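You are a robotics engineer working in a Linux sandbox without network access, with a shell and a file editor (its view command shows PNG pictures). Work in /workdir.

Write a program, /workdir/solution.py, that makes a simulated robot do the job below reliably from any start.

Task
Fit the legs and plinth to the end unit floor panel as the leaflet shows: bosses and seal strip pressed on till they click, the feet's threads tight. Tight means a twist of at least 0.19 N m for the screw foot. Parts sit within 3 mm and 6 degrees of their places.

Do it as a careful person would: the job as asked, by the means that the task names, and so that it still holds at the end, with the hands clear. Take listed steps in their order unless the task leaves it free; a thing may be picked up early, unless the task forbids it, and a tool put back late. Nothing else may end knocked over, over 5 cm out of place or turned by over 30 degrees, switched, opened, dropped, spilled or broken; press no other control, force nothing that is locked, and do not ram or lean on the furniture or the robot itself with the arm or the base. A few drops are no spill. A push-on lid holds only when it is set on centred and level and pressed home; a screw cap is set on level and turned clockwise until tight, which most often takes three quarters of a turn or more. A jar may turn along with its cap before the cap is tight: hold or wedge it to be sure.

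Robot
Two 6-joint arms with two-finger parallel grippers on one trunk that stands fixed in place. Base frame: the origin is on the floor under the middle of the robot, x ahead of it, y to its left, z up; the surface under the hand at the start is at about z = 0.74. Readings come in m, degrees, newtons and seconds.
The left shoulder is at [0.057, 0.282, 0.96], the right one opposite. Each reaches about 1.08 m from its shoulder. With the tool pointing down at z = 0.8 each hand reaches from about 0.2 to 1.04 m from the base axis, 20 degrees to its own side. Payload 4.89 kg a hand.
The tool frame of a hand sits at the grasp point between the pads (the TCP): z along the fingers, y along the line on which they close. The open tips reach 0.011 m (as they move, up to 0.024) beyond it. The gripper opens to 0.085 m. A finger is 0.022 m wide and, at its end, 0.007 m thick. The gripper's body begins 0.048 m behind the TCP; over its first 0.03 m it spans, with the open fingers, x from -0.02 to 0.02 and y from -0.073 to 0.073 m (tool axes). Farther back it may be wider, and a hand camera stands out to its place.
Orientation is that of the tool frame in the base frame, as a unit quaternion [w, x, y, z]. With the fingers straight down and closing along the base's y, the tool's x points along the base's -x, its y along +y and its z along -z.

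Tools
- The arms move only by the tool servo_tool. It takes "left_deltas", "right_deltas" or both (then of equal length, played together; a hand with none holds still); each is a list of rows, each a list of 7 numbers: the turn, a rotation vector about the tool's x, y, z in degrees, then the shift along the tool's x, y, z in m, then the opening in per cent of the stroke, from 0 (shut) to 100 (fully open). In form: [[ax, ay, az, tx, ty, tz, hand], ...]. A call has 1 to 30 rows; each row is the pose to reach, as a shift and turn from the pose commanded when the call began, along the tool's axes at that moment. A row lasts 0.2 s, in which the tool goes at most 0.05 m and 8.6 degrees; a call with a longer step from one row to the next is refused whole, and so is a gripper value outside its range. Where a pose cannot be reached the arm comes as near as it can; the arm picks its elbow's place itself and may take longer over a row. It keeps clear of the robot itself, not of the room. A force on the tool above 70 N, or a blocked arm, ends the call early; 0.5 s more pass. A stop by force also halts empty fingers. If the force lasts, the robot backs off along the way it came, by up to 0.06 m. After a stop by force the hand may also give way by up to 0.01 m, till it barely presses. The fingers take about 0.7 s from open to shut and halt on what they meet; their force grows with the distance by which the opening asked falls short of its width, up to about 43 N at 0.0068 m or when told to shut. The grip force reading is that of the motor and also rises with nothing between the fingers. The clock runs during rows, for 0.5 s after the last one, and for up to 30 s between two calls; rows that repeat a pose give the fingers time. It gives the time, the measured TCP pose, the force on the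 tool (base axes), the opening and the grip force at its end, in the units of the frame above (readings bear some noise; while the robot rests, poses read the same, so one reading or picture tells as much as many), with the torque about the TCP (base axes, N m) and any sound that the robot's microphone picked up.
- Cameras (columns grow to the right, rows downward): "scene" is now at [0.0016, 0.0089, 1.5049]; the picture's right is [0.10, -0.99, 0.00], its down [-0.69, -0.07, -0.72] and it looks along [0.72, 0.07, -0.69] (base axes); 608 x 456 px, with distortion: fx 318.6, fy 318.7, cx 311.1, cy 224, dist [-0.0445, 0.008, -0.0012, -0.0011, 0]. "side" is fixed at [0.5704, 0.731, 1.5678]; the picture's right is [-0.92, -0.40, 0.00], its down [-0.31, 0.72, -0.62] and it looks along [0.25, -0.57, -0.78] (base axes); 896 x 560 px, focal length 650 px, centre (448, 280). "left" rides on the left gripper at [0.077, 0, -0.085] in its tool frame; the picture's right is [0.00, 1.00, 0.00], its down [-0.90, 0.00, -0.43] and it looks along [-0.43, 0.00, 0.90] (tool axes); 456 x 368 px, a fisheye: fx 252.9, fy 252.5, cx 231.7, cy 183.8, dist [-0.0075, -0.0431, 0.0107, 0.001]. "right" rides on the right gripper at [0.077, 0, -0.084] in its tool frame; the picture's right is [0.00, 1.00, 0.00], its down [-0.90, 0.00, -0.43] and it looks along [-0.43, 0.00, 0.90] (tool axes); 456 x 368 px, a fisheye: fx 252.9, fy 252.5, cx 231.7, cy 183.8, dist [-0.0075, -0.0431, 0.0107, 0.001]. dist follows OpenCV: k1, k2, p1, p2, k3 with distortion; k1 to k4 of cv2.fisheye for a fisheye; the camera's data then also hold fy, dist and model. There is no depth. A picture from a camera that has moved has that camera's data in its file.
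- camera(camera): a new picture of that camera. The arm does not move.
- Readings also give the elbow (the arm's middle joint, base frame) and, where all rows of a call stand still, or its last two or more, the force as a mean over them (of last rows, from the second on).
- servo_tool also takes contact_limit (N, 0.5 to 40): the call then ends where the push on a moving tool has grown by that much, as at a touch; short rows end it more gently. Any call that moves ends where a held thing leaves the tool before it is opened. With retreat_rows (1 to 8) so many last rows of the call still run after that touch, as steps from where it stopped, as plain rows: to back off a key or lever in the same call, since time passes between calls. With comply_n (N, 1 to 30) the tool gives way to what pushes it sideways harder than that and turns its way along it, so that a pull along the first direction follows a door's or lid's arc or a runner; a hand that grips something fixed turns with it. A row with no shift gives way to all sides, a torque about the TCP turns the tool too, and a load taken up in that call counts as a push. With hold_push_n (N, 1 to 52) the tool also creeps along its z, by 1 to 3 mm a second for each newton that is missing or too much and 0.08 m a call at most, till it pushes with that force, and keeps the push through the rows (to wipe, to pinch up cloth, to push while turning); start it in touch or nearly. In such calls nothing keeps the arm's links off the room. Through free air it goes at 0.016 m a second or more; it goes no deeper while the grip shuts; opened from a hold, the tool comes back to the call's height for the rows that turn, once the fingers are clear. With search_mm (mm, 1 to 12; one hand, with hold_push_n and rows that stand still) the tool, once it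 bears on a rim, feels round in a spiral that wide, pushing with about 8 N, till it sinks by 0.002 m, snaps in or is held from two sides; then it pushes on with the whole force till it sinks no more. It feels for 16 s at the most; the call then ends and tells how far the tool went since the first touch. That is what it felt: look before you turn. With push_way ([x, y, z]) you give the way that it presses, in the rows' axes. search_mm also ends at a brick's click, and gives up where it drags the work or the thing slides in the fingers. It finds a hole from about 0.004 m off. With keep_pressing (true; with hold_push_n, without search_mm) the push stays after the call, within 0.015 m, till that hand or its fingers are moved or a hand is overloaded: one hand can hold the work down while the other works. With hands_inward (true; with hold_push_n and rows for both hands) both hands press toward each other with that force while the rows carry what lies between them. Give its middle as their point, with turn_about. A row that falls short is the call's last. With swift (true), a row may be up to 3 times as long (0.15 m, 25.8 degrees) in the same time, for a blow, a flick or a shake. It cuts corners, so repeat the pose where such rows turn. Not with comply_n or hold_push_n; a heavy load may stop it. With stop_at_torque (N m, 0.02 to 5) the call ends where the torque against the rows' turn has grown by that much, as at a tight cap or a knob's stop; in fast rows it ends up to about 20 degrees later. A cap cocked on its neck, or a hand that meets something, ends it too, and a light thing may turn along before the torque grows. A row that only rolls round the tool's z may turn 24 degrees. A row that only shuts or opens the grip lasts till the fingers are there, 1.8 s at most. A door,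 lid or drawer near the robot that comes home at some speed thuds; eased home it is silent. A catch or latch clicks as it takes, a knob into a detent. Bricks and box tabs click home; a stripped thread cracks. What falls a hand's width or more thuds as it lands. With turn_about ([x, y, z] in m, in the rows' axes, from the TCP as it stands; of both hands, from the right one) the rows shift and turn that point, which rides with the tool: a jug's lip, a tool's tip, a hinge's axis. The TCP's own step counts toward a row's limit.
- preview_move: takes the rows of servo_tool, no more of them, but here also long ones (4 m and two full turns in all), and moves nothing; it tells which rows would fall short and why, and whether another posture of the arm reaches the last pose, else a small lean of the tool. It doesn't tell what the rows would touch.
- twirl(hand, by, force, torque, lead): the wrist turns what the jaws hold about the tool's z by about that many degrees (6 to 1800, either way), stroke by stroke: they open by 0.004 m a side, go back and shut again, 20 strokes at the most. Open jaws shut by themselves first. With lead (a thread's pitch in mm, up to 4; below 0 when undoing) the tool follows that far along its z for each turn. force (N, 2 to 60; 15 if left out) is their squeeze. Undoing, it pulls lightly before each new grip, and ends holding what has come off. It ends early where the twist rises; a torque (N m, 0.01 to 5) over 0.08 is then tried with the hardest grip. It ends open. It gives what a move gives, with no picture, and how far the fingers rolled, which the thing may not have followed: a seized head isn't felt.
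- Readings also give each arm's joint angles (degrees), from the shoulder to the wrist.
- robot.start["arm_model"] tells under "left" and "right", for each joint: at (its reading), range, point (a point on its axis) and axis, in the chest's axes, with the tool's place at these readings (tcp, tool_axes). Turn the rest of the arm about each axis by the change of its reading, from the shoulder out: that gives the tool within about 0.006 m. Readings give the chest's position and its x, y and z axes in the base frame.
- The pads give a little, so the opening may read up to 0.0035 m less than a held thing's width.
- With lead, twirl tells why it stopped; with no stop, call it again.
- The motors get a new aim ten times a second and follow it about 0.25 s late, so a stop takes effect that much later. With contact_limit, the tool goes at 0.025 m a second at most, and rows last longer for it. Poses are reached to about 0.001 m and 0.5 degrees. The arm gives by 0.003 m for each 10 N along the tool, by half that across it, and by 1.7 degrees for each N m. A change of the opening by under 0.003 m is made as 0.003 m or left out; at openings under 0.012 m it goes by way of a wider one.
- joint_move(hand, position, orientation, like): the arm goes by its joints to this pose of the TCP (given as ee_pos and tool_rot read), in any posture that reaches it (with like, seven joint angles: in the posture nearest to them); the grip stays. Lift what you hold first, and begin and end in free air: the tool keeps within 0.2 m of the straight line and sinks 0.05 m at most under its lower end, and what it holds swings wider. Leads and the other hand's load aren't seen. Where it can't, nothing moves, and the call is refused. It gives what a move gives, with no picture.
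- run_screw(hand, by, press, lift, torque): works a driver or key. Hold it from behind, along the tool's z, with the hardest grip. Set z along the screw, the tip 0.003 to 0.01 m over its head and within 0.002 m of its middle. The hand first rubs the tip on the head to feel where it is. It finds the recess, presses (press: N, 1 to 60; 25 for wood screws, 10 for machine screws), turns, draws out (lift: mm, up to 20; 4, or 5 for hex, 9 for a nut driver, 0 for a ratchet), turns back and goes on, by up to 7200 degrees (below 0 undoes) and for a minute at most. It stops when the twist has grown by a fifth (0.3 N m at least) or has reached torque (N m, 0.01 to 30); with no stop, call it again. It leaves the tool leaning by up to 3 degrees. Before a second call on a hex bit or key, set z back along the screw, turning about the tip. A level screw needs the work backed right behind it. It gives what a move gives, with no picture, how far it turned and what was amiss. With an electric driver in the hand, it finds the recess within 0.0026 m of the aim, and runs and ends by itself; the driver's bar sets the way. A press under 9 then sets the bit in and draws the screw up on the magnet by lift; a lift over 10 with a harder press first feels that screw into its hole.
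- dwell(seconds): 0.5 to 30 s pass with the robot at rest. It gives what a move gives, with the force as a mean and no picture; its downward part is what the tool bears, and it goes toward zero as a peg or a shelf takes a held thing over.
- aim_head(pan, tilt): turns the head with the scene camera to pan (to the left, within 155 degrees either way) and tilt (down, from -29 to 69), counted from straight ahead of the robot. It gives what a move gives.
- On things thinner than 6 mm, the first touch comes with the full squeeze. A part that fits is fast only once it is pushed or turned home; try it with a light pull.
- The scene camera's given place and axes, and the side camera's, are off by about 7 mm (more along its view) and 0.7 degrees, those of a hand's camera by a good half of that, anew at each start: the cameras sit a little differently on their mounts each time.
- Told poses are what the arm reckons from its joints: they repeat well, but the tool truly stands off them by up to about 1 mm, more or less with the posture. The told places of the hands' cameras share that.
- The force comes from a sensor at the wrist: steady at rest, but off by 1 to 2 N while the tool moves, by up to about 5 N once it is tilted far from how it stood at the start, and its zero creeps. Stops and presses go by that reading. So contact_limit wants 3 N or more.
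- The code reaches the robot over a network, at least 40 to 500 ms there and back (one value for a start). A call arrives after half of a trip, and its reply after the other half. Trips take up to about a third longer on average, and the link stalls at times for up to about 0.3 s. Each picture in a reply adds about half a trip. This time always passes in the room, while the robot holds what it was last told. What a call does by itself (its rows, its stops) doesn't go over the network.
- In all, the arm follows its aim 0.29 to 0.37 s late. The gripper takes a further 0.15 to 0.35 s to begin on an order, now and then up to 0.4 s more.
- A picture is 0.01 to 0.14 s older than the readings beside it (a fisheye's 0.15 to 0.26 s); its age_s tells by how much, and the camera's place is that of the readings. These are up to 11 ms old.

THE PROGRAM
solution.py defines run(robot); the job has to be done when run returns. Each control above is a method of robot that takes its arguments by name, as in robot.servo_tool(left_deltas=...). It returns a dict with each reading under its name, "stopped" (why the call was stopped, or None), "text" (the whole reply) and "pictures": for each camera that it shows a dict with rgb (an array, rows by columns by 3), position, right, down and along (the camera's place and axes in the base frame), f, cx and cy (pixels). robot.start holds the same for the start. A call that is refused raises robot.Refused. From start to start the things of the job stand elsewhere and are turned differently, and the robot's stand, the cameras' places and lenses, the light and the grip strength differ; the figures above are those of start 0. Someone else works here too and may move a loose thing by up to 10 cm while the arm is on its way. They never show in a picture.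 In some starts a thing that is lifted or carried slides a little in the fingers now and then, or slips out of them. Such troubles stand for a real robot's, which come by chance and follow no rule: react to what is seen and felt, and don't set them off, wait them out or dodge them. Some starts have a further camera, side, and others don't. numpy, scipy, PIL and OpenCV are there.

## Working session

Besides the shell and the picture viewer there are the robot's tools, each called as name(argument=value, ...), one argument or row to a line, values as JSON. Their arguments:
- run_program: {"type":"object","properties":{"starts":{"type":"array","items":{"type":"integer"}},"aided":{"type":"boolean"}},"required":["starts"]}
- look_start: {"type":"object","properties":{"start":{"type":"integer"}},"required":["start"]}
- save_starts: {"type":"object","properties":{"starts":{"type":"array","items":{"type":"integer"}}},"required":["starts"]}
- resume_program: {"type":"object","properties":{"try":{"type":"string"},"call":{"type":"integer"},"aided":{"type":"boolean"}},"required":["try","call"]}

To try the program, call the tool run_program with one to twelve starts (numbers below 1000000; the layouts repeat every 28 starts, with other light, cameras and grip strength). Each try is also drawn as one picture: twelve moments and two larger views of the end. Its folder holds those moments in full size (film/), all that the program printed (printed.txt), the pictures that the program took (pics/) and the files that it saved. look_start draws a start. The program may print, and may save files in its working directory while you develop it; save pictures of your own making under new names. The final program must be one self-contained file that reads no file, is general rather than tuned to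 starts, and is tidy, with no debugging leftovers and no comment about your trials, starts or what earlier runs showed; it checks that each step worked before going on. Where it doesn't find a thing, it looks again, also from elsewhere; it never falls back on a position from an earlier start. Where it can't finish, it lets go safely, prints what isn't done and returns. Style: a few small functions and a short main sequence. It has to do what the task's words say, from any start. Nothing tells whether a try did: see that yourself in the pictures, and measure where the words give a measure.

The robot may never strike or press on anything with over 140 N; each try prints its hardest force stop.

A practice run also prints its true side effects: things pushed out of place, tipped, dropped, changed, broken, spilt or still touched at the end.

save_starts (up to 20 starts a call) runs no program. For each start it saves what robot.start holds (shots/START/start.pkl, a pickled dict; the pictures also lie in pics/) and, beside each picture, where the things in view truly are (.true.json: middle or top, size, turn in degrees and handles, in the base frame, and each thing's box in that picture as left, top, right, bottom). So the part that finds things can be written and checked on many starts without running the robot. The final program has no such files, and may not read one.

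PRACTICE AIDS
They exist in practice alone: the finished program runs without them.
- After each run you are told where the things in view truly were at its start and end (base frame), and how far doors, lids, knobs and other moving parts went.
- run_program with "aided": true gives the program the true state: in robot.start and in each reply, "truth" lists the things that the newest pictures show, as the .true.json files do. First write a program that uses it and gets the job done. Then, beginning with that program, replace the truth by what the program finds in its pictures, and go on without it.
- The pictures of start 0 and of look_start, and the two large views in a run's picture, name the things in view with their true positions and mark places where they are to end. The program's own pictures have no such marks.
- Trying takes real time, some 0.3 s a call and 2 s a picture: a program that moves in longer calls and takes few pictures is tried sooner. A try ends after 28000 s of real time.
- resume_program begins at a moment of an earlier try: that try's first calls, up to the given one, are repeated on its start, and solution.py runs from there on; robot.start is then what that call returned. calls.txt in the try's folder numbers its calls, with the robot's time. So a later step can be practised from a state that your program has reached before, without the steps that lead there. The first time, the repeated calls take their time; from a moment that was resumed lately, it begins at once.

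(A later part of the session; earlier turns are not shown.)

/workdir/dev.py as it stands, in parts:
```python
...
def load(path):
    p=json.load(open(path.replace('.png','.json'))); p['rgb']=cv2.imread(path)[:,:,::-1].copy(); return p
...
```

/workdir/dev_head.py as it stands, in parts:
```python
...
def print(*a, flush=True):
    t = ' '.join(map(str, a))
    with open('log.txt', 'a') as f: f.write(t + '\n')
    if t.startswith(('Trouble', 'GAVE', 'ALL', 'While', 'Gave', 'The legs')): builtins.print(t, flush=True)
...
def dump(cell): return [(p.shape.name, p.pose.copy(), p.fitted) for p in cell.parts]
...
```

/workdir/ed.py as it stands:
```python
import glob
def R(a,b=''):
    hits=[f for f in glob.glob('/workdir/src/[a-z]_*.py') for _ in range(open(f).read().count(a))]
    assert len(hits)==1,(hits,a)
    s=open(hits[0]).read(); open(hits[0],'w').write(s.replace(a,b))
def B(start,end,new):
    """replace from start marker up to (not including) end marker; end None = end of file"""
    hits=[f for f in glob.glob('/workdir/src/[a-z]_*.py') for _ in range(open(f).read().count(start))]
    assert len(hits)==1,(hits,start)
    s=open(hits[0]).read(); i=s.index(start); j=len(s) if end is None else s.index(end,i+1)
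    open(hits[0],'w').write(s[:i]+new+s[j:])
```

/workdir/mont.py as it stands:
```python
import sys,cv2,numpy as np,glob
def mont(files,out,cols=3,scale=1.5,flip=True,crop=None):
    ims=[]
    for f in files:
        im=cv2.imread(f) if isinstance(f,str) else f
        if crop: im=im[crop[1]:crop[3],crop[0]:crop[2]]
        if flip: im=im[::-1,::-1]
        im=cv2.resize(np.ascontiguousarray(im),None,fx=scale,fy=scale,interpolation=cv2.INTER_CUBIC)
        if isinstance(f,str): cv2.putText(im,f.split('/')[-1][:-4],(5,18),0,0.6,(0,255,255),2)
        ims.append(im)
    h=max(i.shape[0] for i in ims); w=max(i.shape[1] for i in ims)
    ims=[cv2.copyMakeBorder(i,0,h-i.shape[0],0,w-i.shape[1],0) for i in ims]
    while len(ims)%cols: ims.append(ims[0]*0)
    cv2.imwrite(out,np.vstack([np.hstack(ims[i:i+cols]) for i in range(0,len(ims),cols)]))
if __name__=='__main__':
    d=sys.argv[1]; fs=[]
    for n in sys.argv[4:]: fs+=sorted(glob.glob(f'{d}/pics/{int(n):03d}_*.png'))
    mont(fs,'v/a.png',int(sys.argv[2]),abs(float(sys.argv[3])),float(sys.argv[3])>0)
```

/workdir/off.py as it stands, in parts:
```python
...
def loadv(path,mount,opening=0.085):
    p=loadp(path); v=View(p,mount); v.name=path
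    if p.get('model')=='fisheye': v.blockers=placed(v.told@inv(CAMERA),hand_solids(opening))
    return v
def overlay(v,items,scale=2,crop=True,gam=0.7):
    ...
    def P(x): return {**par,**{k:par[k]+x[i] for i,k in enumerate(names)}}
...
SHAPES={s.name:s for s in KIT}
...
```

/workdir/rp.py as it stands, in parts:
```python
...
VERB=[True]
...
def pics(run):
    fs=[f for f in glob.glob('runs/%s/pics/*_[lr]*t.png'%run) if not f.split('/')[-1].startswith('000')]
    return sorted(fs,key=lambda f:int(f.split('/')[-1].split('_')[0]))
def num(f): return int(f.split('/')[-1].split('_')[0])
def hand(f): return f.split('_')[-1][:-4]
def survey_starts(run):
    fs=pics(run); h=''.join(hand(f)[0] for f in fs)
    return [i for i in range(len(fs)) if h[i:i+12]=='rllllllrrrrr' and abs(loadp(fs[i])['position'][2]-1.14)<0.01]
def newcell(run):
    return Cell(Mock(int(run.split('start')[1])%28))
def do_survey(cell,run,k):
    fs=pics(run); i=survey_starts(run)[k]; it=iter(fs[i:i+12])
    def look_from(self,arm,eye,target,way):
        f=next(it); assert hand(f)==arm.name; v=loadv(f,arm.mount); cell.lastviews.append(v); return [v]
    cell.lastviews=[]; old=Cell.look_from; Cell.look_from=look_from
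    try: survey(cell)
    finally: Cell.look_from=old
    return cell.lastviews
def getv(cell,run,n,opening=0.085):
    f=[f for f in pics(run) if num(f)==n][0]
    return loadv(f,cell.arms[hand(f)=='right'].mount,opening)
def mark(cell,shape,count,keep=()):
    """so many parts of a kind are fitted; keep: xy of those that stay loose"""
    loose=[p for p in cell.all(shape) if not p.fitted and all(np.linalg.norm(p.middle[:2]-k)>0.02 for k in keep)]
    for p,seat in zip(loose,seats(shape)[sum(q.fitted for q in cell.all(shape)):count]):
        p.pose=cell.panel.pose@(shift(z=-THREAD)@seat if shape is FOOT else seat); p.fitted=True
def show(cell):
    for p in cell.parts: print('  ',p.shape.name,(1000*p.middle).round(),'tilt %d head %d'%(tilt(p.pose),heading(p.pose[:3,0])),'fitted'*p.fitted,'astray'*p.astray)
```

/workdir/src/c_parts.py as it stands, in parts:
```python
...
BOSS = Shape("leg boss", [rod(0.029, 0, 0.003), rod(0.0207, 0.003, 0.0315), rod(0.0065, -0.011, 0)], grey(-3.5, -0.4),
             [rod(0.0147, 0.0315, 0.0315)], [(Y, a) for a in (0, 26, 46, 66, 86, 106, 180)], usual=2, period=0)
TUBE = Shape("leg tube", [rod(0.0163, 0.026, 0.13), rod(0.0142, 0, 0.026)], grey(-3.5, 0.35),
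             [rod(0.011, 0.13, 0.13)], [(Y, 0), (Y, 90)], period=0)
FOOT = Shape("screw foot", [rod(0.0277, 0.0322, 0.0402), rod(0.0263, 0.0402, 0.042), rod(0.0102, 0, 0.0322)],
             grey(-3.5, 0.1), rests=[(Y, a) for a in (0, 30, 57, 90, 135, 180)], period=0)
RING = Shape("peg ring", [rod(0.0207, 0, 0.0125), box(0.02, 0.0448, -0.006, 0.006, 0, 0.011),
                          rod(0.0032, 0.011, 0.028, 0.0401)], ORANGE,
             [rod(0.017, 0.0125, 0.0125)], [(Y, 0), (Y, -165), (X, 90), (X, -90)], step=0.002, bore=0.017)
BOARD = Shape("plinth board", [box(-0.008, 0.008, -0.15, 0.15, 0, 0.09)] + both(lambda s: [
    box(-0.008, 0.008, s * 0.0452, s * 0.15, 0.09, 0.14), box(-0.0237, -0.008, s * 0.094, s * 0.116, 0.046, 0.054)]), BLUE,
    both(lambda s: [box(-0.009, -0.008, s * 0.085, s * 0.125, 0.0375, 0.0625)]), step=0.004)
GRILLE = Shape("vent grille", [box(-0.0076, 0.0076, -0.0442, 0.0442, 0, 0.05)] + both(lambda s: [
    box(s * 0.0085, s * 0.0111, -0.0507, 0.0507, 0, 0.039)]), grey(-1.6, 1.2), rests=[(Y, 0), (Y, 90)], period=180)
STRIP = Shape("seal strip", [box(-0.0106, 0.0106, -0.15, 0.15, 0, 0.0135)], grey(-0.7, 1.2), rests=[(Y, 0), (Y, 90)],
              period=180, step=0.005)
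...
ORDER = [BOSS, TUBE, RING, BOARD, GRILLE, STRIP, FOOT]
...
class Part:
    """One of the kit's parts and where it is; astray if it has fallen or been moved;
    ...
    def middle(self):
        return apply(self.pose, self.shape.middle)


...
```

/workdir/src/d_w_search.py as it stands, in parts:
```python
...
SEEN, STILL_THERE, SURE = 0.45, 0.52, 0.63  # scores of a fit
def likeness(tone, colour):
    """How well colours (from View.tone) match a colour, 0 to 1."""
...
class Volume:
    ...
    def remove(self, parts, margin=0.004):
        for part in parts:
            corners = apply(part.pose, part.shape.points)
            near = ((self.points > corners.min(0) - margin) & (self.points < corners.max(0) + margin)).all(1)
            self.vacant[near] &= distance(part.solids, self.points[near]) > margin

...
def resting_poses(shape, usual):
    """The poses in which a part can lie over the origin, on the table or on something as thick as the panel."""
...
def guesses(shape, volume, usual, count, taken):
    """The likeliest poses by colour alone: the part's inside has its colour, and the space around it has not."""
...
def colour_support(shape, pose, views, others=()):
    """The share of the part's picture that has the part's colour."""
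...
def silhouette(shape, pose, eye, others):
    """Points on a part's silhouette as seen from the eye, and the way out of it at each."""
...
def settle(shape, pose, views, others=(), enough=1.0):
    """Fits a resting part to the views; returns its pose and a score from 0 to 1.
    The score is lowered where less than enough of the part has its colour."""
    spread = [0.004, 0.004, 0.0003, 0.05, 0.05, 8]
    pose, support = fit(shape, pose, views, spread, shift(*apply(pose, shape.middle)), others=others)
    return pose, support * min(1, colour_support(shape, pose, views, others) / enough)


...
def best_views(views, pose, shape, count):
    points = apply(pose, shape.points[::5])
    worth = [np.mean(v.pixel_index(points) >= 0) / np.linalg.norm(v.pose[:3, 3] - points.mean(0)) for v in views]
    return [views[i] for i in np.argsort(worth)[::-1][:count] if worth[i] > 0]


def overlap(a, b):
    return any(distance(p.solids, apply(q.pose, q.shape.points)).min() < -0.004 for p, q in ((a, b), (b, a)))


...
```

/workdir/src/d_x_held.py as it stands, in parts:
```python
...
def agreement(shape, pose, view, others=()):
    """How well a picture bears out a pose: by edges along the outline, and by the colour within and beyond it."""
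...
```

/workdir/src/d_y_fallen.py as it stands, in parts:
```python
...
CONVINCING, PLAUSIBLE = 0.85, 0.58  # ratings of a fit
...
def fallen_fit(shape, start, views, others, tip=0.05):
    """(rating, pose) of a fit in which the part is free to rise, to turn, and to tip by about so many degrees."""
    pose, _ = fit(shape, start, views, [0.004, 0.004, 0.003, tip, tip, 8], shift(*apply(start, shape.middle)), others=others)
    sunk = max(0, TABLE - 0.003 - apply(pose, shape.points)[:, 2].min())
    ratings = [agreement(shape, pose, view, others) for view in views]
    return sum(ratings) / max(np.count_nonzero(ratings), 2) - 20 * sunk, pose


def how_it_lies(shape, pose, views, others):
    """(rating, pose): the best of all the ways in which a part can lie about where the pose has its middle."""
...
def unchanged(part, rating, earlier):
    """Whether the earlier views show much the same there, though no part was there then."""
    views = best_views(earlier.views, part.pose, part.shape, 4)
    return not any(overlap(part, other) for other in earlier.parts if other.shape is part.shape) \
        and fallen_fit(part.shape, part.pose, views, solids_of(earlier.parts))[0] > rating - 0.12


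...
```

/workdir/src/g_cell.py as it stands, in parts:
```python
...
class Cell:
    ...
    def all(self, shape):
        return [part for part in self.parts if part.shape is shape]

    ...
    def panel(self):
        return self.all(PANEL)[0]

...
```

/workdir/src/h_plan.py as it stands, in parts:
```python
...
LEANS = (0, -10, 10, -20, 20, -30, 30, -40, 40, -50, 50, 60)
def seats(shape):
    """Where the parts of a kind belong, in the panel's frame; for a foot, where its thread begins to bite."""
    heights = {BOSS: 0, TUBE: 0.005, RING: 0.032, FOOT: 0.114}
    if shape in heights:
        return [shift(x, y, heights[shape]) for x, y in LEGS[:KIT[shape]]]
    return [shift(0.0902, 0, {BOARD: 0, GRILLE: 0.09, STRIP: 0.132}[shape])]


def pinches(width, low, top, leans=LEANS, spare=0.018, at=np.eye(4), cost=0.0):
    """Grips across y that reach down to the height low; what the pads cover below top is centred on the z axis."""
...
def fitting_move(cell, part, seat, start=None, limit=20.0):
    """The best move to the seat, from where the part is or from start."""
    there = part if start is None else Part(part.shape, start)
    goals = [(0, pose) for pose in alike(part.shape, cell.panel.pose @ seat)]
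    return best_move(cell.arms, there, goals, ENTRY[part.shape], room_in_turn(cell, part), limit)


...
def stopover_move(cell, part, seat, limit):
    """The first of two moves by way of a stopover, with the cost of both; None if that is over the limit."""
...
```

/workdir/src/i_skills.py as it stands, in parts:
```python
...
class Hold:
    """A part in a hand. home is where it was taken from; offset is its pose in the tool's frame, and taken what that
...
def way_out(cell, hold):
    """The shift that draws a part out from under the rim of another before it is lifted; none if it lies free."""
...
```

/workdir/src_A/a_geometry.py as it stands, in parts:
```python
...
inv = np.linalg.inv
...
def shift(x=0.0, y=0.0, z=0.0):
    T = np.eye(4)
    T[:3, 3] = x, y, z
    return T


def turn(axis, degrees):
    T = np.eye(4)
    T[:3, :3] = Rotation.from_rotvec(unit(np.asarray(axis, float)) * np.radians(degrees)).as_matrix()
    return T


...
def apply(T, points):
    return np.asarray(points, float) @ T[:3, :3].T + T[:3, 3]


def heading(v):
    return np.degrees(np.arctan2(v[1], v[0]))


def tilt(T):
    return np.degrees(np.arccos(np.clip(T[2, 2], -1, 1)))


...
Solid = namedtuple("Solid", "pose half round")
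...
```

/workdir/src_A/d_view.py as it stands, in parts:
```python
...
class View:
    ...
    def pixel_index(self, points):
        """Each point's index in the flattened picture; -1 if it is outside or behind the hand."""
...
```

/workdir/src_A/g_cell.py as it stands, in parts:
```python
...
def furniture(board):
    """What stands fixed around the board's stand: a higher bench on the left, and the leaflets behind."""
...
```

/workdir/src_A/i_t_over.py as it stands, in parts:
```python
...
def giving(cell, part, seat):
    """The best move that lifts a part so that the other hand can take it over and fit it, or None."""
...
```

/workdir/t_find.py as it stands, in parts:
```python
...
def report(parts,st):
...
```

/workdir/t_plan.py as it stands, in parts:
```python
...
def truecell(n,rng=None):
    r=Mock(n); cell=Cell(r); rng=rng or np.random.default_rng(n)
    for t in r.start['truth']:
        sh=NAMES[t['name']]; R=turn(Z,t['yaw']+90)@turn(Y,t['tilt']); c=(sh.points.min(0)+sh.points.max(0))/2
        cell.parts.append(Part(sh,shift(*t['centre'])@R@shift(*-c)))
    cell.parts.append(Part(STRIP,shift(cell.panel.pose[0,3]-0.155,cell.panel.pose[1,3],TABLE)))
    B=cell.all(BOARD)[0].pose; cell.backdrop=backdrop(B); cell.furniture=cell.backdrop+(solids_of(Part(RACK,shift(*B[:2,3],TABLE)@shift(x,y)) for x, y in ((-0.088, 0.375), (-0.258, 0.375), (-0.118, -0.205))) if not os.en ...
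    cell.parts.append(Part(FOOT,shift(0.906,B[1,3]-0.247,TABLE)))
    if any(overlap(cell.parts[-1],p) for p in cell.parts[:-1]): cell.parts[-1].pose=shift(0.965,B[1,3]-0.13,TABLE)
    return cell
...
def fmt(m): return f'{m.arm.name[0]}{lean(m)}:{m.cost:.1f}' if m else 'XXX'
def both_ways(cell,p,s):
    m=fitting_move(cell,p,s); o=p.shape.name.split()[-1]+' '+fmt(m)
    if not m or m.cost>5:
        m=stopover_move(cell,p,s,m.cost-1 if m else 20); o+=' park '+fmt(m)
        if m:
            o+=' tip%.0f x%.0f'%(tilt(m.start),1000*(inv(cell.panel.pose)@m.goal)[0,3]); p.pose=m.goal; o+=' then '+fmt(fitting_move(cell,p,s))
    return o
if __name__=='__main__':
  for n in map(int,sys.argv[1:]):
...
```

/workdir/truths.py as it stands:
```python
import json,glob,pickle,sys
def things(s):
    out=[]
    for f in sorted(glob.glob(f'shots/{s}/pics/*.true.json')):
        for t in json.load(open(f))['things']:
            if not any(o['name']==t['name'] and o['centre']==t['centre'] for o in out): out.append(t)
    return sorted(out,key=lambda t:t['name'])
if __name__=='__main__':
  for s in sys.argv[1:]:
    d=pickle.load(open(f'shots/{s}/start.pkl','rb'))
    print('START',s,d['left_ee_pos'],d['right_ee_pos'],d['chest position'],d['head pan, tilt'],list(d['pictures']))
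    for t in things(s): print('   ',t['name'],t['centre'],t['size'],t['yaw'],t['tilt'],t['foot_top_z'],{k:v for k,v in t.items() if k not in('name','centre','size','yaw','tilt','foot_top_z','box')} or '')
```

```bash
cd /workdir; export OMP_NUM_THREADS=1; ls -d runs/03[0-2]* | tr '\n' ' '; cat > t_reg.py <<'EOF'
from rp import *
from t_find import report
from t_plan import fmt, both_ways
VERB[0]=False
def dumpcell(cell,path):
    pickle.dump(dict(parts=[(p.shape.name,p.pose) for p in cell.parts],mounts=[a.mount for a in cell.arms],clutter=cell.clutter,furniture=[tuple(s) for s in cell.furniture]),open(path,'wb'))
def loadcell(run):
    d=pickle.load(open('cells/%s.pkl'%run,'rb')); cell=newcell(run); cell.parts=[Part(SHAPES[n],T) for n,T in d['parts']]
    cell.clutter=d['clutter']; cell.furniture=[Solid(*s) for s in d['furniture']]; cell.backdrop=cell.furniture[:6]
    for a,m in zip(cell.arms,d['mounts']): a.mount=m
    return cell
def planall(cell,shapes=ORDER):
    out=[]; P=cell.panel.pose
    for sh in shapes:
        if sh is TUBE:
            for x in (STRIP,GRILLE): out.append(both_ways(cell,cell.all(x)[0],seats(x)[0]))
        if sh is RING:
            for x in cell.all(RING): out.append(both_ways(cell,x,seats(sh)[0]))
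        if sh is BOARD: out.append(both_ways(cell,cell.board,seats(sh)[0]))
        o=[]
        for s in seats(sh):
            best=None
            for p in [p for p in cell.all(sh) if not p.fitted]: best=fitting_move(cell,p,s,limit=best.cost if best else 20) or best
            p=best.part if best else p; p.pose=P@s; p.fitted=True; o.append(fmt(best))
        out.append(sh.name.split()[-1]+' '+' '.join(o))
    return ' | '.join(out)
if __name__=='__main__':
  os.makedirs('cells',exist_ok=True)
  for run in sys.argv[1:]:
    cell=newcell(run); t0=time.time(); do_survey(cell,run,0); print(run,round(time.time()-t0),'racks',len(cell.furniture)-6,end=' '); report(cell.parts,int(run.split('start')[1])%28)
    dumpcell(cell,'cells/%s.pkl'%run)
    if cell.complete: print('    ',planall(cell,[BOSS]),flush=True)
EOF
(python3 t_reg.py 036_start214 036_start211 036_start207 036_start216 036_start205 036_start206 036_start208 > g1.txt 2>&1 &); timeout 575 python3 t_reg.py 030_start110 036_start212 030_start102 030_start105 030_start108 030_start109 > g2.txt 2>&1; cat g1.txt g2.txt
```

```text
runs/030_start101 runs/030_start102 runs/030_start103 runs/030_start104 runs/030_start105 runs/030_start107 runs/030_start108 runs/030_start109 runs/030_start110 runs/030_start111 runs/030_start84 runs/030_start91 runs/031_start0 runs/031_start1 runs/031_start15 runs/031_start2 runs/031_start7 runs/031_start8 runs/032_start116 runs/032_start117 runs/032_start121 runs/032_start122 runs/032_start123 runs/032_start124 runs/032_start125 runs/032_start126 runs/032_start127 runs/032_start128 runs/032_start130 runs/032_start131 036_start214 116 racks 3    panel 0.00 e1 y-0 ;   board 0.00 e0 y-0 ;   strip 0.00 (0.637,0.073) ;   grille 0.00 e0 y-0 ;   ring 0.00 e0 y0 | 0.00 e0 y-0 ;   tube 0.00 e0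 | 0.00 e0 | 0.00 e0 | 0.00 e0 ;   boss 0.00 e0 | 0.00 e0 | 0.00 e0 t26/26 | 0.00 e1 t26/26 ;   foot 0.00 e1 | 0.00 e0 | 0.00 (0.961,-0.298) | 0.00 e0 ;
     boss l0:0.2 l-10:0.4 l-50:4.9 l-50:9.7
036_start211 135 racks 3    panel 0.00 e1 y0 ;   board 0.00 e1 y-0 ;   strip 0.00 (0.655,-0.015) ;   grille 0.00 e1 y0 ;   ring 0.00 e1 y-0 | 0.00 e2 y1 ;   tube 0.00 e1 | 0.00 e2 | 0.00 e1 | 0.00 e1 ;   boss 0.00 e1 | 0.00 e1 | 0.00 e2 t26/27 | 0.00 e2 t26/27 ;   foot 0.00 e1 | 0.00 e2 | 0.00 e2 | 0.00 (0.914,-0.248) ;
     boss l0:0.3 l-10:0.6 l-50:3.7 l50:9.1
036_start207 101 racks 3    panel 0.00 e1 y-0 ;   board 0.00 e1 y0 ;   strip 0.00 (0.664,0.074) ;   grille 0.00 e1 y-0 ;   ring 0.00 e1 y0 | 0.00 e1 y0 ;   tube 0.00 e1 | 0.00 e1 | 0.00 e1 | 0.00 e1 ;   boss 0.00 e0 | 0.00 e0 | 0.00 e1 t26/30 | 0.00 e1 ;   foot 0.00 e1 | 0.00 (0.812,-0.376) | 0.00 e1 | 0.00 e1 ;
     boss l0:0.2 l-10:0.3 l0:0.2 l50:9.0
036_start216 96 racks 3    panel 0.00 e0 y1 ;   board 0.00 e1 y0 ;   strip 0.00 (0.649,-0.014) ;   grille 0.00 e1 y0 ;   ring 0.00 e1 y1 | 0.00 e1 y0 ;   tube 0.00 e1 | 0.00 e1 | 0.00 e1 | 0.00 e0 ;   boss 0.00 e0 | 0.00 e0 | 0.00 e0 | 0.00 e0 ;   foot 0.00 e2 | 0.00 e1 | 0.00 e1 | 0.00 (0.907,-0.346) ;
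     boss l0:0.2 l-10:0.3 l0:0.2 l0:0.3
036_start205 86 racks 3    panel 0.00 e1 y0 ;   board 0.00 e1 y0 ;   strip 0.00 (0.632,0.065) ;   grille 0.00 e1 y-1 ;   ring 0.00 e1 y0 | 0.00 e1 y-0 ;   tube 0.00 e1 | 0.00 e1 | 0.00 e1 | 0.00 e2 ;   boss 0.00 e1 | 0.00 e2 | 0.00 e2 | 0.00 e2 ;   foot 0.00 e1 | 0.00 e1 | 0.00 e1 | 0.00 (0.963,-0.297) ;
     boss l0:0.1 l-10:0.3 l0:0.2 l0:0.2
030_start110 136 racks 3    panel 0.00 e1 y-0 ;   board 0.00 e0 y-0 ;   strip 0.00 (0.638,0.023) ;   grille 0.00 e1 y0 ;   ring 0.00 e1 y0 | 0.00 e1 y-1 ;   tube 0.00 e1 | 0.00 e0 | 0.00 e0 | 0.00 e0 ;   boss 0.00 e0 | 0.00 e0 | 0.00 e0 | 0.00 e0 t26/26 ;   foot 0.00 e1 | 0.00 e1 | 0.00 e1 | 0.00 (0.963,-0.312) ;
     boss l0:0.3 l-10:0.4 l0:0.3 l-40:4.3
036_start212 143 racks 3    panel 0.00 e0 y-0 ;   board 0.00 e0 y-0 ;   strip 0.00 (0.660,0.078) ;   grille 0.00 e2 y-0 ;   ring 0.00 e1 y1 | 0.00 e1 y0 ;   tube 0.00 e0 | 0.00 e0 | 0.00 e0 | 0.00 e0 ;   boss 0.00 e1 | 0.00 e1 | 0.00 e1 | 0.00 e1 t26/26 ;   foot 0.00 e0 | 0.00 e0 | 0.00 e0 | 0.00 (0.906,-0.298) ;
     boss l0:0.2 l-10:0.4 l0:0.3 l-50:5.8
030_start102 117 racks 3    panel 0.00 e1 y-0 ;   board 0.00 e1 y0 ;   strip 0.00 (0.637,0.072) ;   grille 0.00 e1 y-0 ;   ring 0.00 e1 y1 | 0.00 e0 y-0 ;   tube 0.00 e1 | 0.00 e1 | 0.00 e1 | 0.00 e1 ;   boss 0.00 e0 | 0.00 e0 | 0.00 e0 t26/26 | 0.00 e1 t26/26 ;   foot 0.00 e0 | 0.00 e0 | 0.00 e1 | 0.00 (0.961,-0.298) ;
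     boss l0:0.2 l-10:0.4 l-50:4.9 l-50:8.3
030_start105 86 racks 3    panel 0.00 e0 y0 ;   board 0.00 e0 y0 ;   strip 0.00 (0.660,0.108) ;   grille 0.00 e1 y0 ;   ring 0.00 e0 y-0 | 0.00 e0 y0 ;   tube 0.00 e1 | 0.00 e0 | 0.00 e0 | 0.00 e0 ;   boss 0.00 e0 | 0.00 e0 | 0.00 e0 t26/26 | 0.00 e0 t26/26 ;   foot 0.00 e1 | 0.00 e0 | 0.00 e1 | 0.00 (0.906,-0.247) ;
     boss l0:0.3 l0:0.3 l-50:7.6 l-50:9.8
```

```bash
cd /workdir; export OMP_NUM_THREADS=1; pkill -f t_reg.py; python3 - <<'EOF'
from ed import *
R('''        return [*pinches(0.0414, 0.008, 0.0315, LEANS[:-1])]
''','''        return [*pinches(0.0414, 0.008, 0.0315, LEANS[:-1]), *pinches(0.0414, 0.015, 0.0315, LEANS[:-1], 0.013, cost=3)]
''')
EOF
cat > t_pert.py <<'EOF'
from t_reg import *
rng=np.random.default_rng(0)
for run in sys.argv[1:]:
    cell=loadcell(run); P=cell.panel.pose; bs=sorted(cell.all(BOSS),key=lambda p:tilt(p.pose)); k=0
    for b in bs:
        if tilt(b.pose)<5: b.pose=P@seats(BOSS)[k]; b.fitted=True; k+=1
    for b in bs[k:]:
        T=b.pose; out=[]
        for i in range(6):
            m=shift(*b.middle) if i==0 else m
            b.pose=shift(*rng.normal(0,0.0012,2))@m@turn(Z,rng.normal(0,5))@inv(m)@T
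            mv=fitting_move(cell,b,seats(BOSS)[3]); out.append(fmt(mv)+('s' if mv and mv.grip.spare<0.015 else ''))
        b.pose=T; print(run,(1000*b.middle).round(),' '.join(out),flush=True)
EOF
(python3 t_pert.py 036_start214 036_start211 036_start207 > g1.txt 2>&1 &); python3 t_pert.py 030_start105 030_start110 036_start212; sleep 3; cat g1.txt
```

```text
030_start105 [950. 471. 761.] l-50:10.2 l-50:10.0 l-50:10.6 l-50:9.4 l-50:9.3 l-50:9.3
030_start105 [852. 477. 761.] l-50:7.6 l-40:7.1 l-50:8.4 l-50:7.6 l40:7.2s l40:6.7s
030_start110 [849. 420. 761.] l-40:4.8 l-40:3.2 l-40:5.3 l-50:3.6 l-50:5.4 l-40:4.5
036_start212 [954. 430. 762.] l-50:5.9 l-50:5.4 l-50:4.4 l-50:5.6 l-50:6.3 l-50:5.4
036_start214 [777. 425. 761.] l-50:10.1 l-50:10.2 l-50:9.6 l-40:10.0 l-50:9.9 l-50:9.8
036_start214 [974. 425. 761.] l-50:4.2 l-50:5.1 l-50:4.1 l-50:5.1 l-50:5.1 l-50:5.1
036_start211 [757. 320. 761.] l-40:7.9 l-40:8.1 l-50:9.2 l-40:8.1 l-50:8.8 l-40:8.1
036_start211 [949. 320. 761.] l-50:3.7 l-40:3.8 l-40:3.4 l-50:3.7 l-50:3.7 l-50:3.7
```

```bash
cd /workdir; export OMP_NUM_THREADS=1; cat > r5.py <<'EOF'
from rp import *
from t_plan import fmt
import off
VERB[0]=False
run='036_start211'; print([num(pics(run)[i]) for i in survey_starts(run)])
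cell=newcell(run); do_survey(cell,run,0); VERB[0]=True
for s,n in ((BOSS,4),(TUBE,4),(RING,2),(BOARD,1),(GRILLE,1),(STRIP,1)): mark(cell,s,n)
mark(cell,FOOT,2,[(0.683,-0.445),(0.834,-0.483)])
def lc(cell,spot):
    print('close look at',1000*spot); return [getv(cell,run,n,0.073) for n in (680,767,853)] if np.linalg.norm(spot[:2]-[0.69,-0.45])<0.04 else []
off.look_closely=lc
t0=time.time(); do_survey(cell,run,3); print(time.time()-t0)
for p in cell.all(FOOT):
    if p.astray:
        c=apply(p.pose,(FOOT.points.min(0)+FOOT.points.max(0))/2); print(1000*c,tilt(p.pose))
        mont([overlay(getv(cell,run,n,0.073),[(FOOT,p.pose)],4) for n in (680,724,767,810,853)],'m.png',5,1,False)
        seat=seats(FOOT)[2]; t0=time.time(); print(fmt(fitting_move(cell,p,seat)),fmt(stopover_move(cell,p,seat,20)),time.time()-t0)
        m=giving(cell,p,seat); print(m and (m.cost,m.arm.name,m.grip.width),time.time()-t0)
EOF
cat > r6.py <<'EOF'
from rp import *
from t_plan import fmt
import off
VERB[0]=False
run='036_start211'
cell=newcell(run); do_survey(cell,run,0); VERB[0]=True
for s,n in ((BOSS,4),(TUBE,4)): mark(cell,s,n)
mark(cell,RING,1,[(0.733,-0.353)])
off.look_closely=lambda cell,spot: print('close look at',1000*spot) or []
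g=cell.all(GRILLE)[0]; cell.parts.remove(g)
t0=time.time(); do_survey(cell,run,2); print(time.time()-t0); show(cell)
p=[p for p in cell.all(RING) if not p.fitted][0]; seat=seats(RING)[1]
for m in (fitting_move(cell,p,seat),stopover_move(cell,p,seat,20)):
    print(fmt(m), m and m.grip.width)
    if m:
        T=m.start@m.grip.pose; cell.readings[m.arm.name+'_ee_pos']=T[:3,3]; cell.readings[m.arm.name+'_tool_rot']=np.roll(Rotation.from_matrix(T[:3,:3]).as_quat(),1)
        t0=time.time(); print('way out',way_out(cell,Hold(m,T)),time.time()-t0)
EOF
(python3 r6.py > g1.txt 2>&1 &); python3 r5.py | grep -v "still"; sleep 10; grep -v "still\|fitted" g1.txt
```

```text
[5, 277, 356, 683, 727, 770, 813]
     lies screw foot 0.69 0.61 [891.0 98.6 779.7] 30 32
     lies screw foot 0.72 0.72 [692.1 -452.7 766.3] 90 84
     lies screw foot 0.85 0.73 [752.9 87.8 763.0] 57 54
  astray screw foot 0.72 [671.9 -478.9 767.4] 90
close look at [ 692.1364 -452.7203  767.4216]
     lies screw foot 0.69 0.61 [891.0 98.6 779.7] 30 32
     lies screw foot 0.85 0.73 [752.9 87.8 763.0] 57 54
     lies screw foot 0.54 0.52 [1028.0 223.0 765.3] 90 92
182.10490727424622
     lies peg ring 0.97 0.97 [684.6 -403.9 746.8] 0 1
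     lies vent grille 0.49 0.44 [870.4 -504.2 754.6] 90 90
     lies vent grille 0.46 0.47 [778.9 -163.1 770.8] 0 2
     lies vent grille 0.46 0.46 [792.7 119.1 782.6] 0 4
  astray peg ring 0.97 [674.5 -403.7 740.0] 0
close look at [792.6947 119.0639 780.1521]
     lies peg ring 0.97 0.97 [684.6 -403.9 746.8] 0 1
```

View /workdir/m.png

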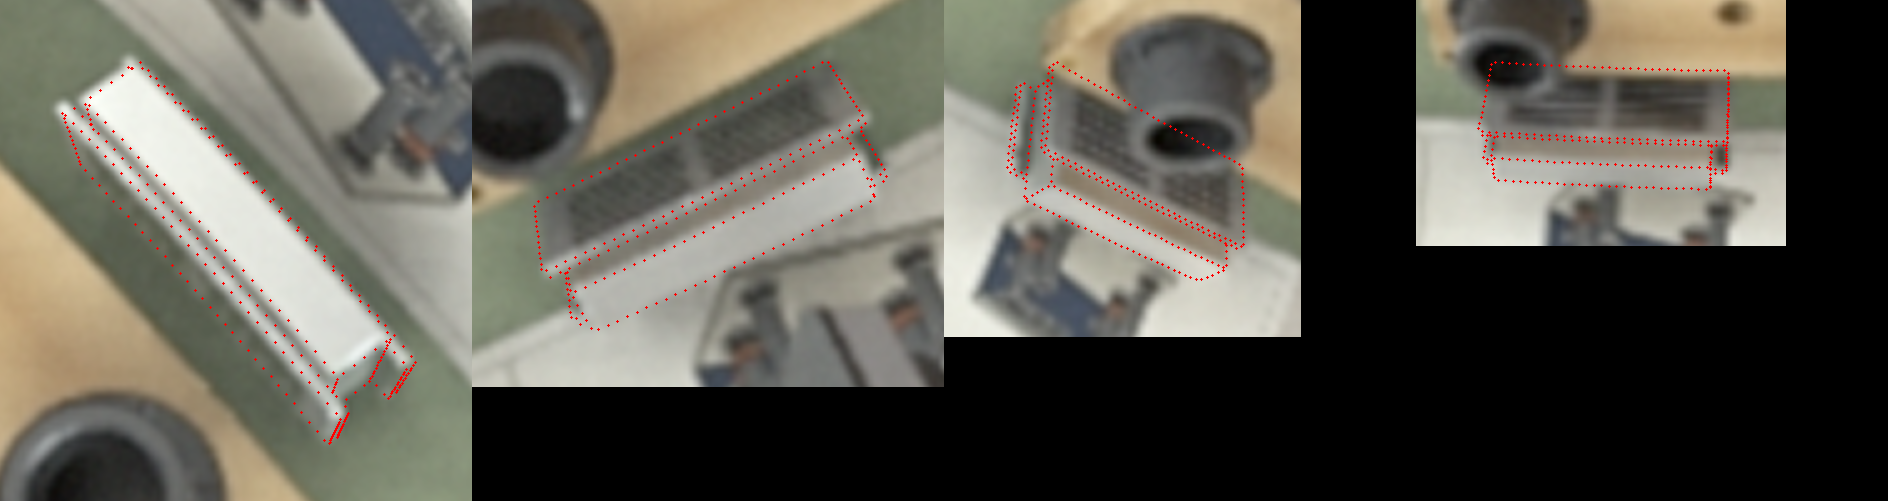

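```bash
cd /workdir; export OMP_NUM_THREADS=1; tail -8 g1.txt; cat > r7.py <<'EOF'
from t_reg import *
run='036_start211'; cell=loadcell(run)
for s,n in ((BOSS,4),(TUBE,4),(RING,2),(BOARD,1),(GRILLE,1),(STRIP,1)): mark(cell,s,n)
mark(cell,FOOT,2,[(0.683,-0.445),(0.834,-0.483)])
cell.parts=[p for p in cell.parts if np.linalg.norm(p.middle[:2]-[0.683,-0.445])>0.02]
others=cell.others()
vs=[getv(cell,run,n,0.073) for n in (680,767,853,724,810)]
VERB[0]=True
best=None
for a in (57,75,90):
  for way in range(0,360,30):
    T=turn(Z,way)@turn(Y,a); c=(FOOT.points.min(0)+FOOT.points.max(0))/2; T=shift(*[0.69,-0.453,0.759]-T[:3,:3]@c)@T
    r,p=fallen_fit(FOOT,T,vs[:3],others,8)
    if best is None or r>best[0]: best=(r,p,a,way); print(a,way,round(r,2),1000*apply(p,c),tilt(p))
p=best[1]; print(1000*apply(p,FOOT.middle),apply(p,FOOT.points)[:,2].min(),[round(agreement(FOOT,p,v,others),2) for v in vs],[round(colour_support(FOOT,p,[v],others),2) for v in vs], heading(p[:3,2]))
fs=pics(run); i=survey_starts(run)[3]; sv=[loadv(f,cell.arms[hand(f)=='right'].mount) for f in fs[i:i+12]]; b=best_views(sv,p,FOOT,4)
print([round(agreement(FOOT,p,v,others),2) for v in b])
mont([overlay(v,[(FOOT,p)],4) for v in vs]+[overlay(v,[(FOOT,p)],8) for v in b],'m.png',5,1,False)
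EOF
python3 r7.py
```

```text
  still there? screw foot 0.80
  still there? screw foot 0.76
  still there? screw foot 0.73
  still there? seal strip 0.83
  still there? peg ring 0.79
     lies peg ring 0.97 0.97 [684.6 -403.9 746.8] 0 1
     lies vent grille 0.48 0.45 [868.9 -503.2 755.5] 90 90
     lies vent grille 0.46 0.47 [778.9 -163.1 770.8] 0 2
57 0 0.35 [ 690.2938 -452.1094  760.5713] 55.72503238458632
57 30 0.38 [ 688.657  -451.5859  760.56  ] 60.83059674952243
57 270 0.8 [ 688.7521 -453.1855  758.5052] 57.77043328497892
[ 691.17   -463.1047  764.9419] 0.7388375583917853 [np.float64(0.79), np.float64(0.79), np.float64(0.81), np.float64(0.71), np.float64(0.73)] [np.float32(1.0), np.float32(0.97), np.float32(1.0), np.float32(0.99), np.float32(0.97)] -76.30103413515032
[np.float64(0.88), np.float64(0.91), np.float64(0.86), np.float64(0.86)]
```

View /workdir/m.png

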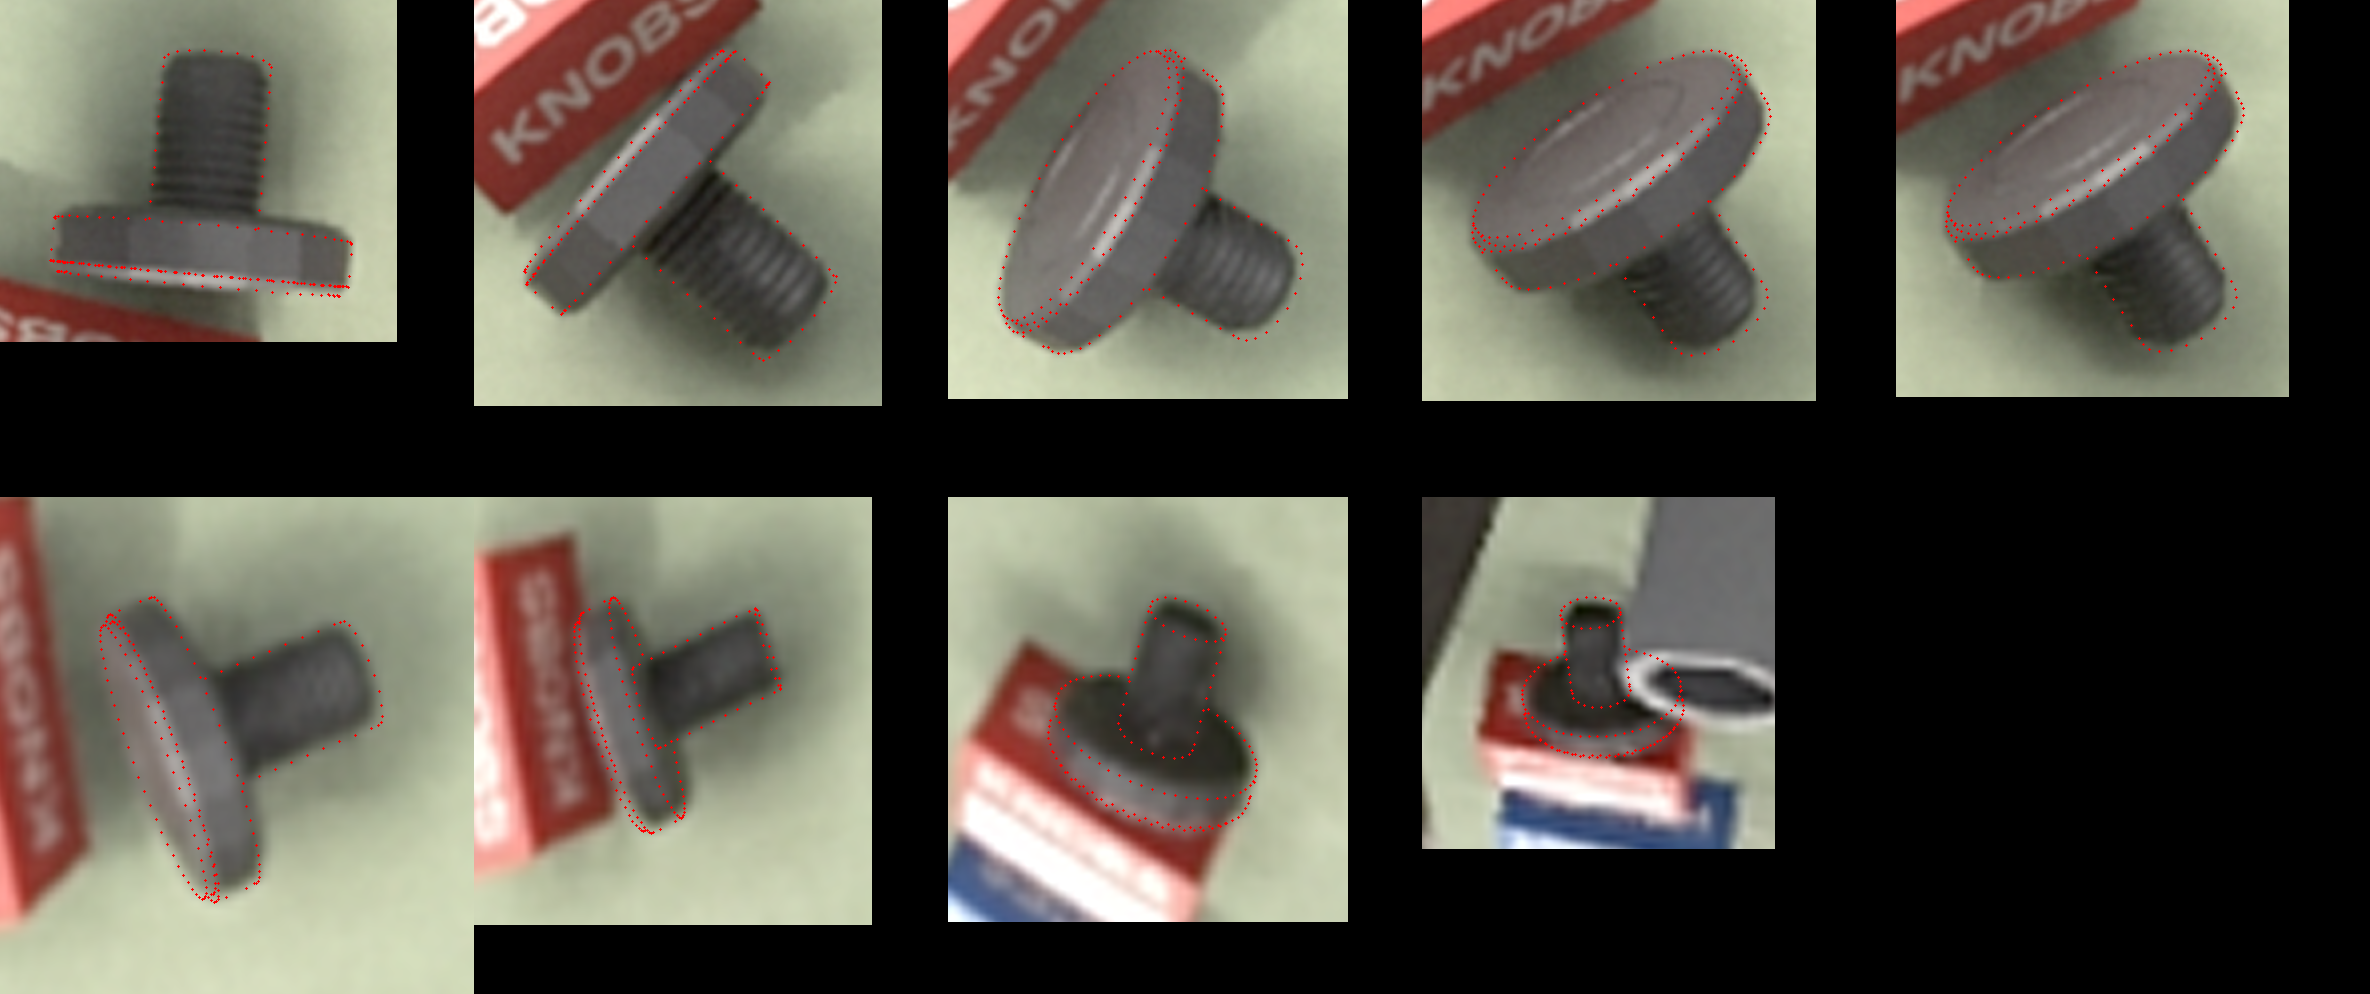

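```bash
cd /workdir; export OMP_NUM_THREADS=1; pkill -f r6.py; python3 - <<'EOF'
from ed import *
B('def align(shape','def settle(','''def colour_maps(shape, views):
    return [np.append(cv2.blur(likeness(view.tone, shape.colour), (3, 3)).ravel(), np.nan) for view in views]


def best_bounding(shape, pose, tries, reach, views, maps, others):
    """(score, pose): of the tries (moves of the pose), the one whose silhouette bounds the part's colour best."""
    score, count = np.zeros(len(tries)), 1
    for view, image in zip(views, maps):
        points, out = silhouette(shape, pose, view.pose[:3, 3], others)
        pairs = np.vstack([points - reach * out, points + reach * out])
        moved = pairs @ tries[:, :3, :3].transpose(0, 2, 1) + tries[:, None, :3, 3]
        seen = image[view.pixel_index(moved.reshape(-1, 3))].reshape(len(tries), 2, len(points))
        score, count = score + np.nansum(seen[:, 0] - seen[:, 1], axis=1), count + len(points)
    return score.max() / count, tries[score.argmax()] @ pose


def align(shape, pose, views, others=()):
    """Slides and turns a resting part till its silhouette bounds its colour best."""
    maps, size = colour_maps(shape, views), np.ptp(shape.points)
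    for step in (0.01, 0.006, 0.003, 0.0015)[0 if size > 0.2 else 2:]:
        middle = shift(*apply(pose, shape.middle))
        tries = np.array([middle @ shift(x * step, y * step) @ turn(Z, np.degrees(2 * a * step / size)) @ inv(middle)
                          for x, y, a in itertools.product((0, -2, -1, 1, 2), repeat=3)])
        _, pose = best_bounding(shape, pose, tries, 0.7 * step, views, maps, others)
    return pose


''')
B('def how_it_lies','    level = max(fits','''def how_it_lies(shape, pose, views, others):
    """(rating, pose): the best of all the ways in which a part can lie about where the pose has its middle."""
    middle, maps = apply(pose, shape.middle), colour_maps(shape, views)
    ways = [shift(*middle[:2]) @ T for T in resting_poses(shape, False) if shape is not STRIP or abs(T[:3, 1] @ pose[:3, 1]) > 0.995]
    tries = np.array([shift(x, y) for x, y in itertools.product(np.arange(-0.02, 0.021, 0.004), repeat=2)])
    by_colour = sorted((best_bounding(shape, T, tries, 0.003, views, maps, others) for T in ways), key=lambda e: -e[0])
    fits = [fallen_fit(shape, align(shape, T, views, others), views, others) for T in [pose] + [T for _, T in by_colour[:8]]]
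    if max(rating for rating, _ in fits) < CONVINCING:
        starts = {tuple(T[:3, :3].round(2).flat): shift(*middle - apply(T, shape.middle)) @ T for T in ways}.values()
        by_edges = sorted((fallen_fit(shape, T, views[:2], others) for T in starts), key=lambda e: -e[0])
        fits += [fallen_fit(shape, align(shape, T, views, others), views, others) for _, T in by_edges[:5]]
        fits.sort(key=lambda e: -e[0])
        halves = [shift(*middle) @ turn(Z, half) @ shift(*-middle) @ T for _, T in fits[:2] for half in (0, 180)]
        fits += [fallen_fit(shape, shift(*0.009 * turn(Z, way)[:2, 0]) @ T, views, others) for T in halves for way in range(0, 360, 45)]
''')
R('''    for guess in hints + sum((guesses(shape, volume, usual, count + 3, others + backdrop) for usual in (True, False)), []):
''','''    guessed = sum((guesses(shape, volume, usual, count + 3, others + backdrop) for usual in (True, False)), [])
    for rank, guess in enumerate(hints + guessed):
''')
R('''            pool.append((*fallen_fit(shape, align(shape, guess, views, others), views, others), views))
''','''            rating, pose = fallen_fit(shape, align(shape, guess, views, others), views, others)
            pool.append((rating + 0.25 * (rank < len(hints)), pose, views))
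''')
R('''            if rating > CONVINCING or rating > SEEN and not unchanged(tried[-1], rating, volume.earlier):
''','''            new = rating > CONVINCING or rating > SEEN and not unchanged(tried[-1], rating, volume.earlier)
            if new and not any(overlap(tried[-1], part) for part in known):
''')
EOF
cat t_fall3.py | head -40; cat > r6.py <<'EOF'
from t_reg import *
run='036_start211'; cell=loadcell(run)
for s,n in ((BOSS,4),(TUBE,4)): mark(cell,s,n)
mark(cell,RING,1,[(0.733,-0.353)])
p=[p for p in cell.all(RING) if not p.fitted][0]; seat=seats(RING)[1]; p.pose=shift(0.6745,-0.4037,0.74)@turn(Z,-1)
for m in (fitting_move(cell,p,seat),stopover_move(cell,p,seat,20)):
    print(fmt(m), m and m.grip.width)
    if m:
        T=m.start@m.grip.pose; cell.readings[m.arm.name+'_ee_pos']=T[:3,3]; cell.readings[m.arm.name+'_tool_rot']=np.roll(Rotation.from_matrix(T[:3,:3]).as_quat(),1)
        t0=time.time(); print('way out',way_out(cell,Hold(m,T)),time.time()-t0)
run='036_start216'; cell=loadcell(run)
for s,n in ((BOSS,4),(TUBE,4)): mark(cell,s,n)
mark(cell,RING,1,[(0.75,-0.311)])
p=[p for p in cell.all(RING) if not p.fitted][0]
for m in (fitting_move(cell,p,seat),stopover_move(cell,p,seat,20)): print(fmt(m), m and (m.grip.width,1000*m.goal[:3,3]))
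EOF
(python3 r6.py > g1.txt 2>&1 &); python3 r5.py | grep -v "still"; cat g1.txt
```

```text
from t_fall2 import *
import os
def lg(*a): print('     ',*['[%s]' % ' '.join('%.0f' % v for v in x) if isinstance(x, np.ndarray) else x for x in a], flush=True)
def earlier(path,cell,views):
    r='runs/'+path.split('/')[0]; mounts={'right':views[0].mount,'left':views[-1].mount}
    fs=[f for f in sorted(glob.glob(r+'/pics/*.png')) if '/000_' not in f][:12]
    if np.allclose(views[0].mount,views[-1].mount): mounts['left']=[v.mount for v in views if not np.allclose(v.mount,views[0].mount)][0]
    vs=[loadv(f,mounts[f.split('_')[-1][:-4]]) for f in fs]
    y=cell.panel.pose[1,3]; vol=Volume(vs,(0.58,y-.5),(1.05,y+.44))
    k=loadk(sorted(glob.glob(r+'/k*_hover.pkl'))[0]); vol.remove(k['parts']); vol.remove(k['parts'][1:],.012); vol.parts=k['parts']; return vol
if __name__=='__main__':
  CASES+=[('033_start116/'+os.path.basename(sorted(glob.glob('runs/033_start116/survey*'))[1]),TUBE,None)]
  for i,(path,shape,tl) in enumerate(CASES):
    if len(sys.argv)>1 and str(i) not in sys.argv[1].split(','): continue
    off.log=lambda *a: None
    if tl is None: cell,views,_=load2('runs/'+path); c=np.zeros(3); cell.parts=[p for p in cell.parts if p.shape is not TUBE or p.fitted]
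    else: cell,views,c=prep(path,shape,tl)
    E=earlier(path,cell,views); t0=time.time(); vol=Volume(views,*E.bounds); vol.remove(cell.parts); vol.earlier=E
    if len(sys.argv)>2: off.log=lg
    F=candidates(vol,shape,1,[],cell.parts,cell.furniture)
    print(i,path,shape.name,tl,[('%.2f'%r,'%.0f mm'%(1000*np.linalg.norm(centre(p)-c)),round(tilt(p.pose))) for r,p in F],'%.0f s'%(time.time()-t0),flush=True)
[5, 277, 356, 683, 727, 770, 813]
     lies screw foot 0.88 0.88 [691.0 -463.1 764.8] 57 58
  astray screw foot 0.88 [684.0 -436.3 748.1] 57
close look at [ 691.0241 -463.1014  766.1259]
     lies screw foot 0.84 0.84 [691.2 -463.4 764.9] 57 57
     lies screw foot 0.72 0.64 [888.6 96.6 768.8] 57 55
     lies screw foot 0.86 0.00 [752.9 89.6 761.4] 180 179
  astray screw foot 0.84 [684.5 -436.5 748.1] 57
107.1038806438446
[ 688.7831 -453.6048  759.5522] 57.003232145591916
r-20:4.9 r-20:4.9 4.480834484100342
(np.float64(2.661623284633805), 'right', 0.0554) 11.510002374649048
r40:13.7 0.0655
way out [0.    0.016 0.002] 0.8787038326263428
r40:9.6 0.0655
way out [0.008  0.0139 0.002 ] 1.0136404037475586
XXX None
r0:8.7 (0.012, array([740.0435,  24.4444, 758.4538]))
```

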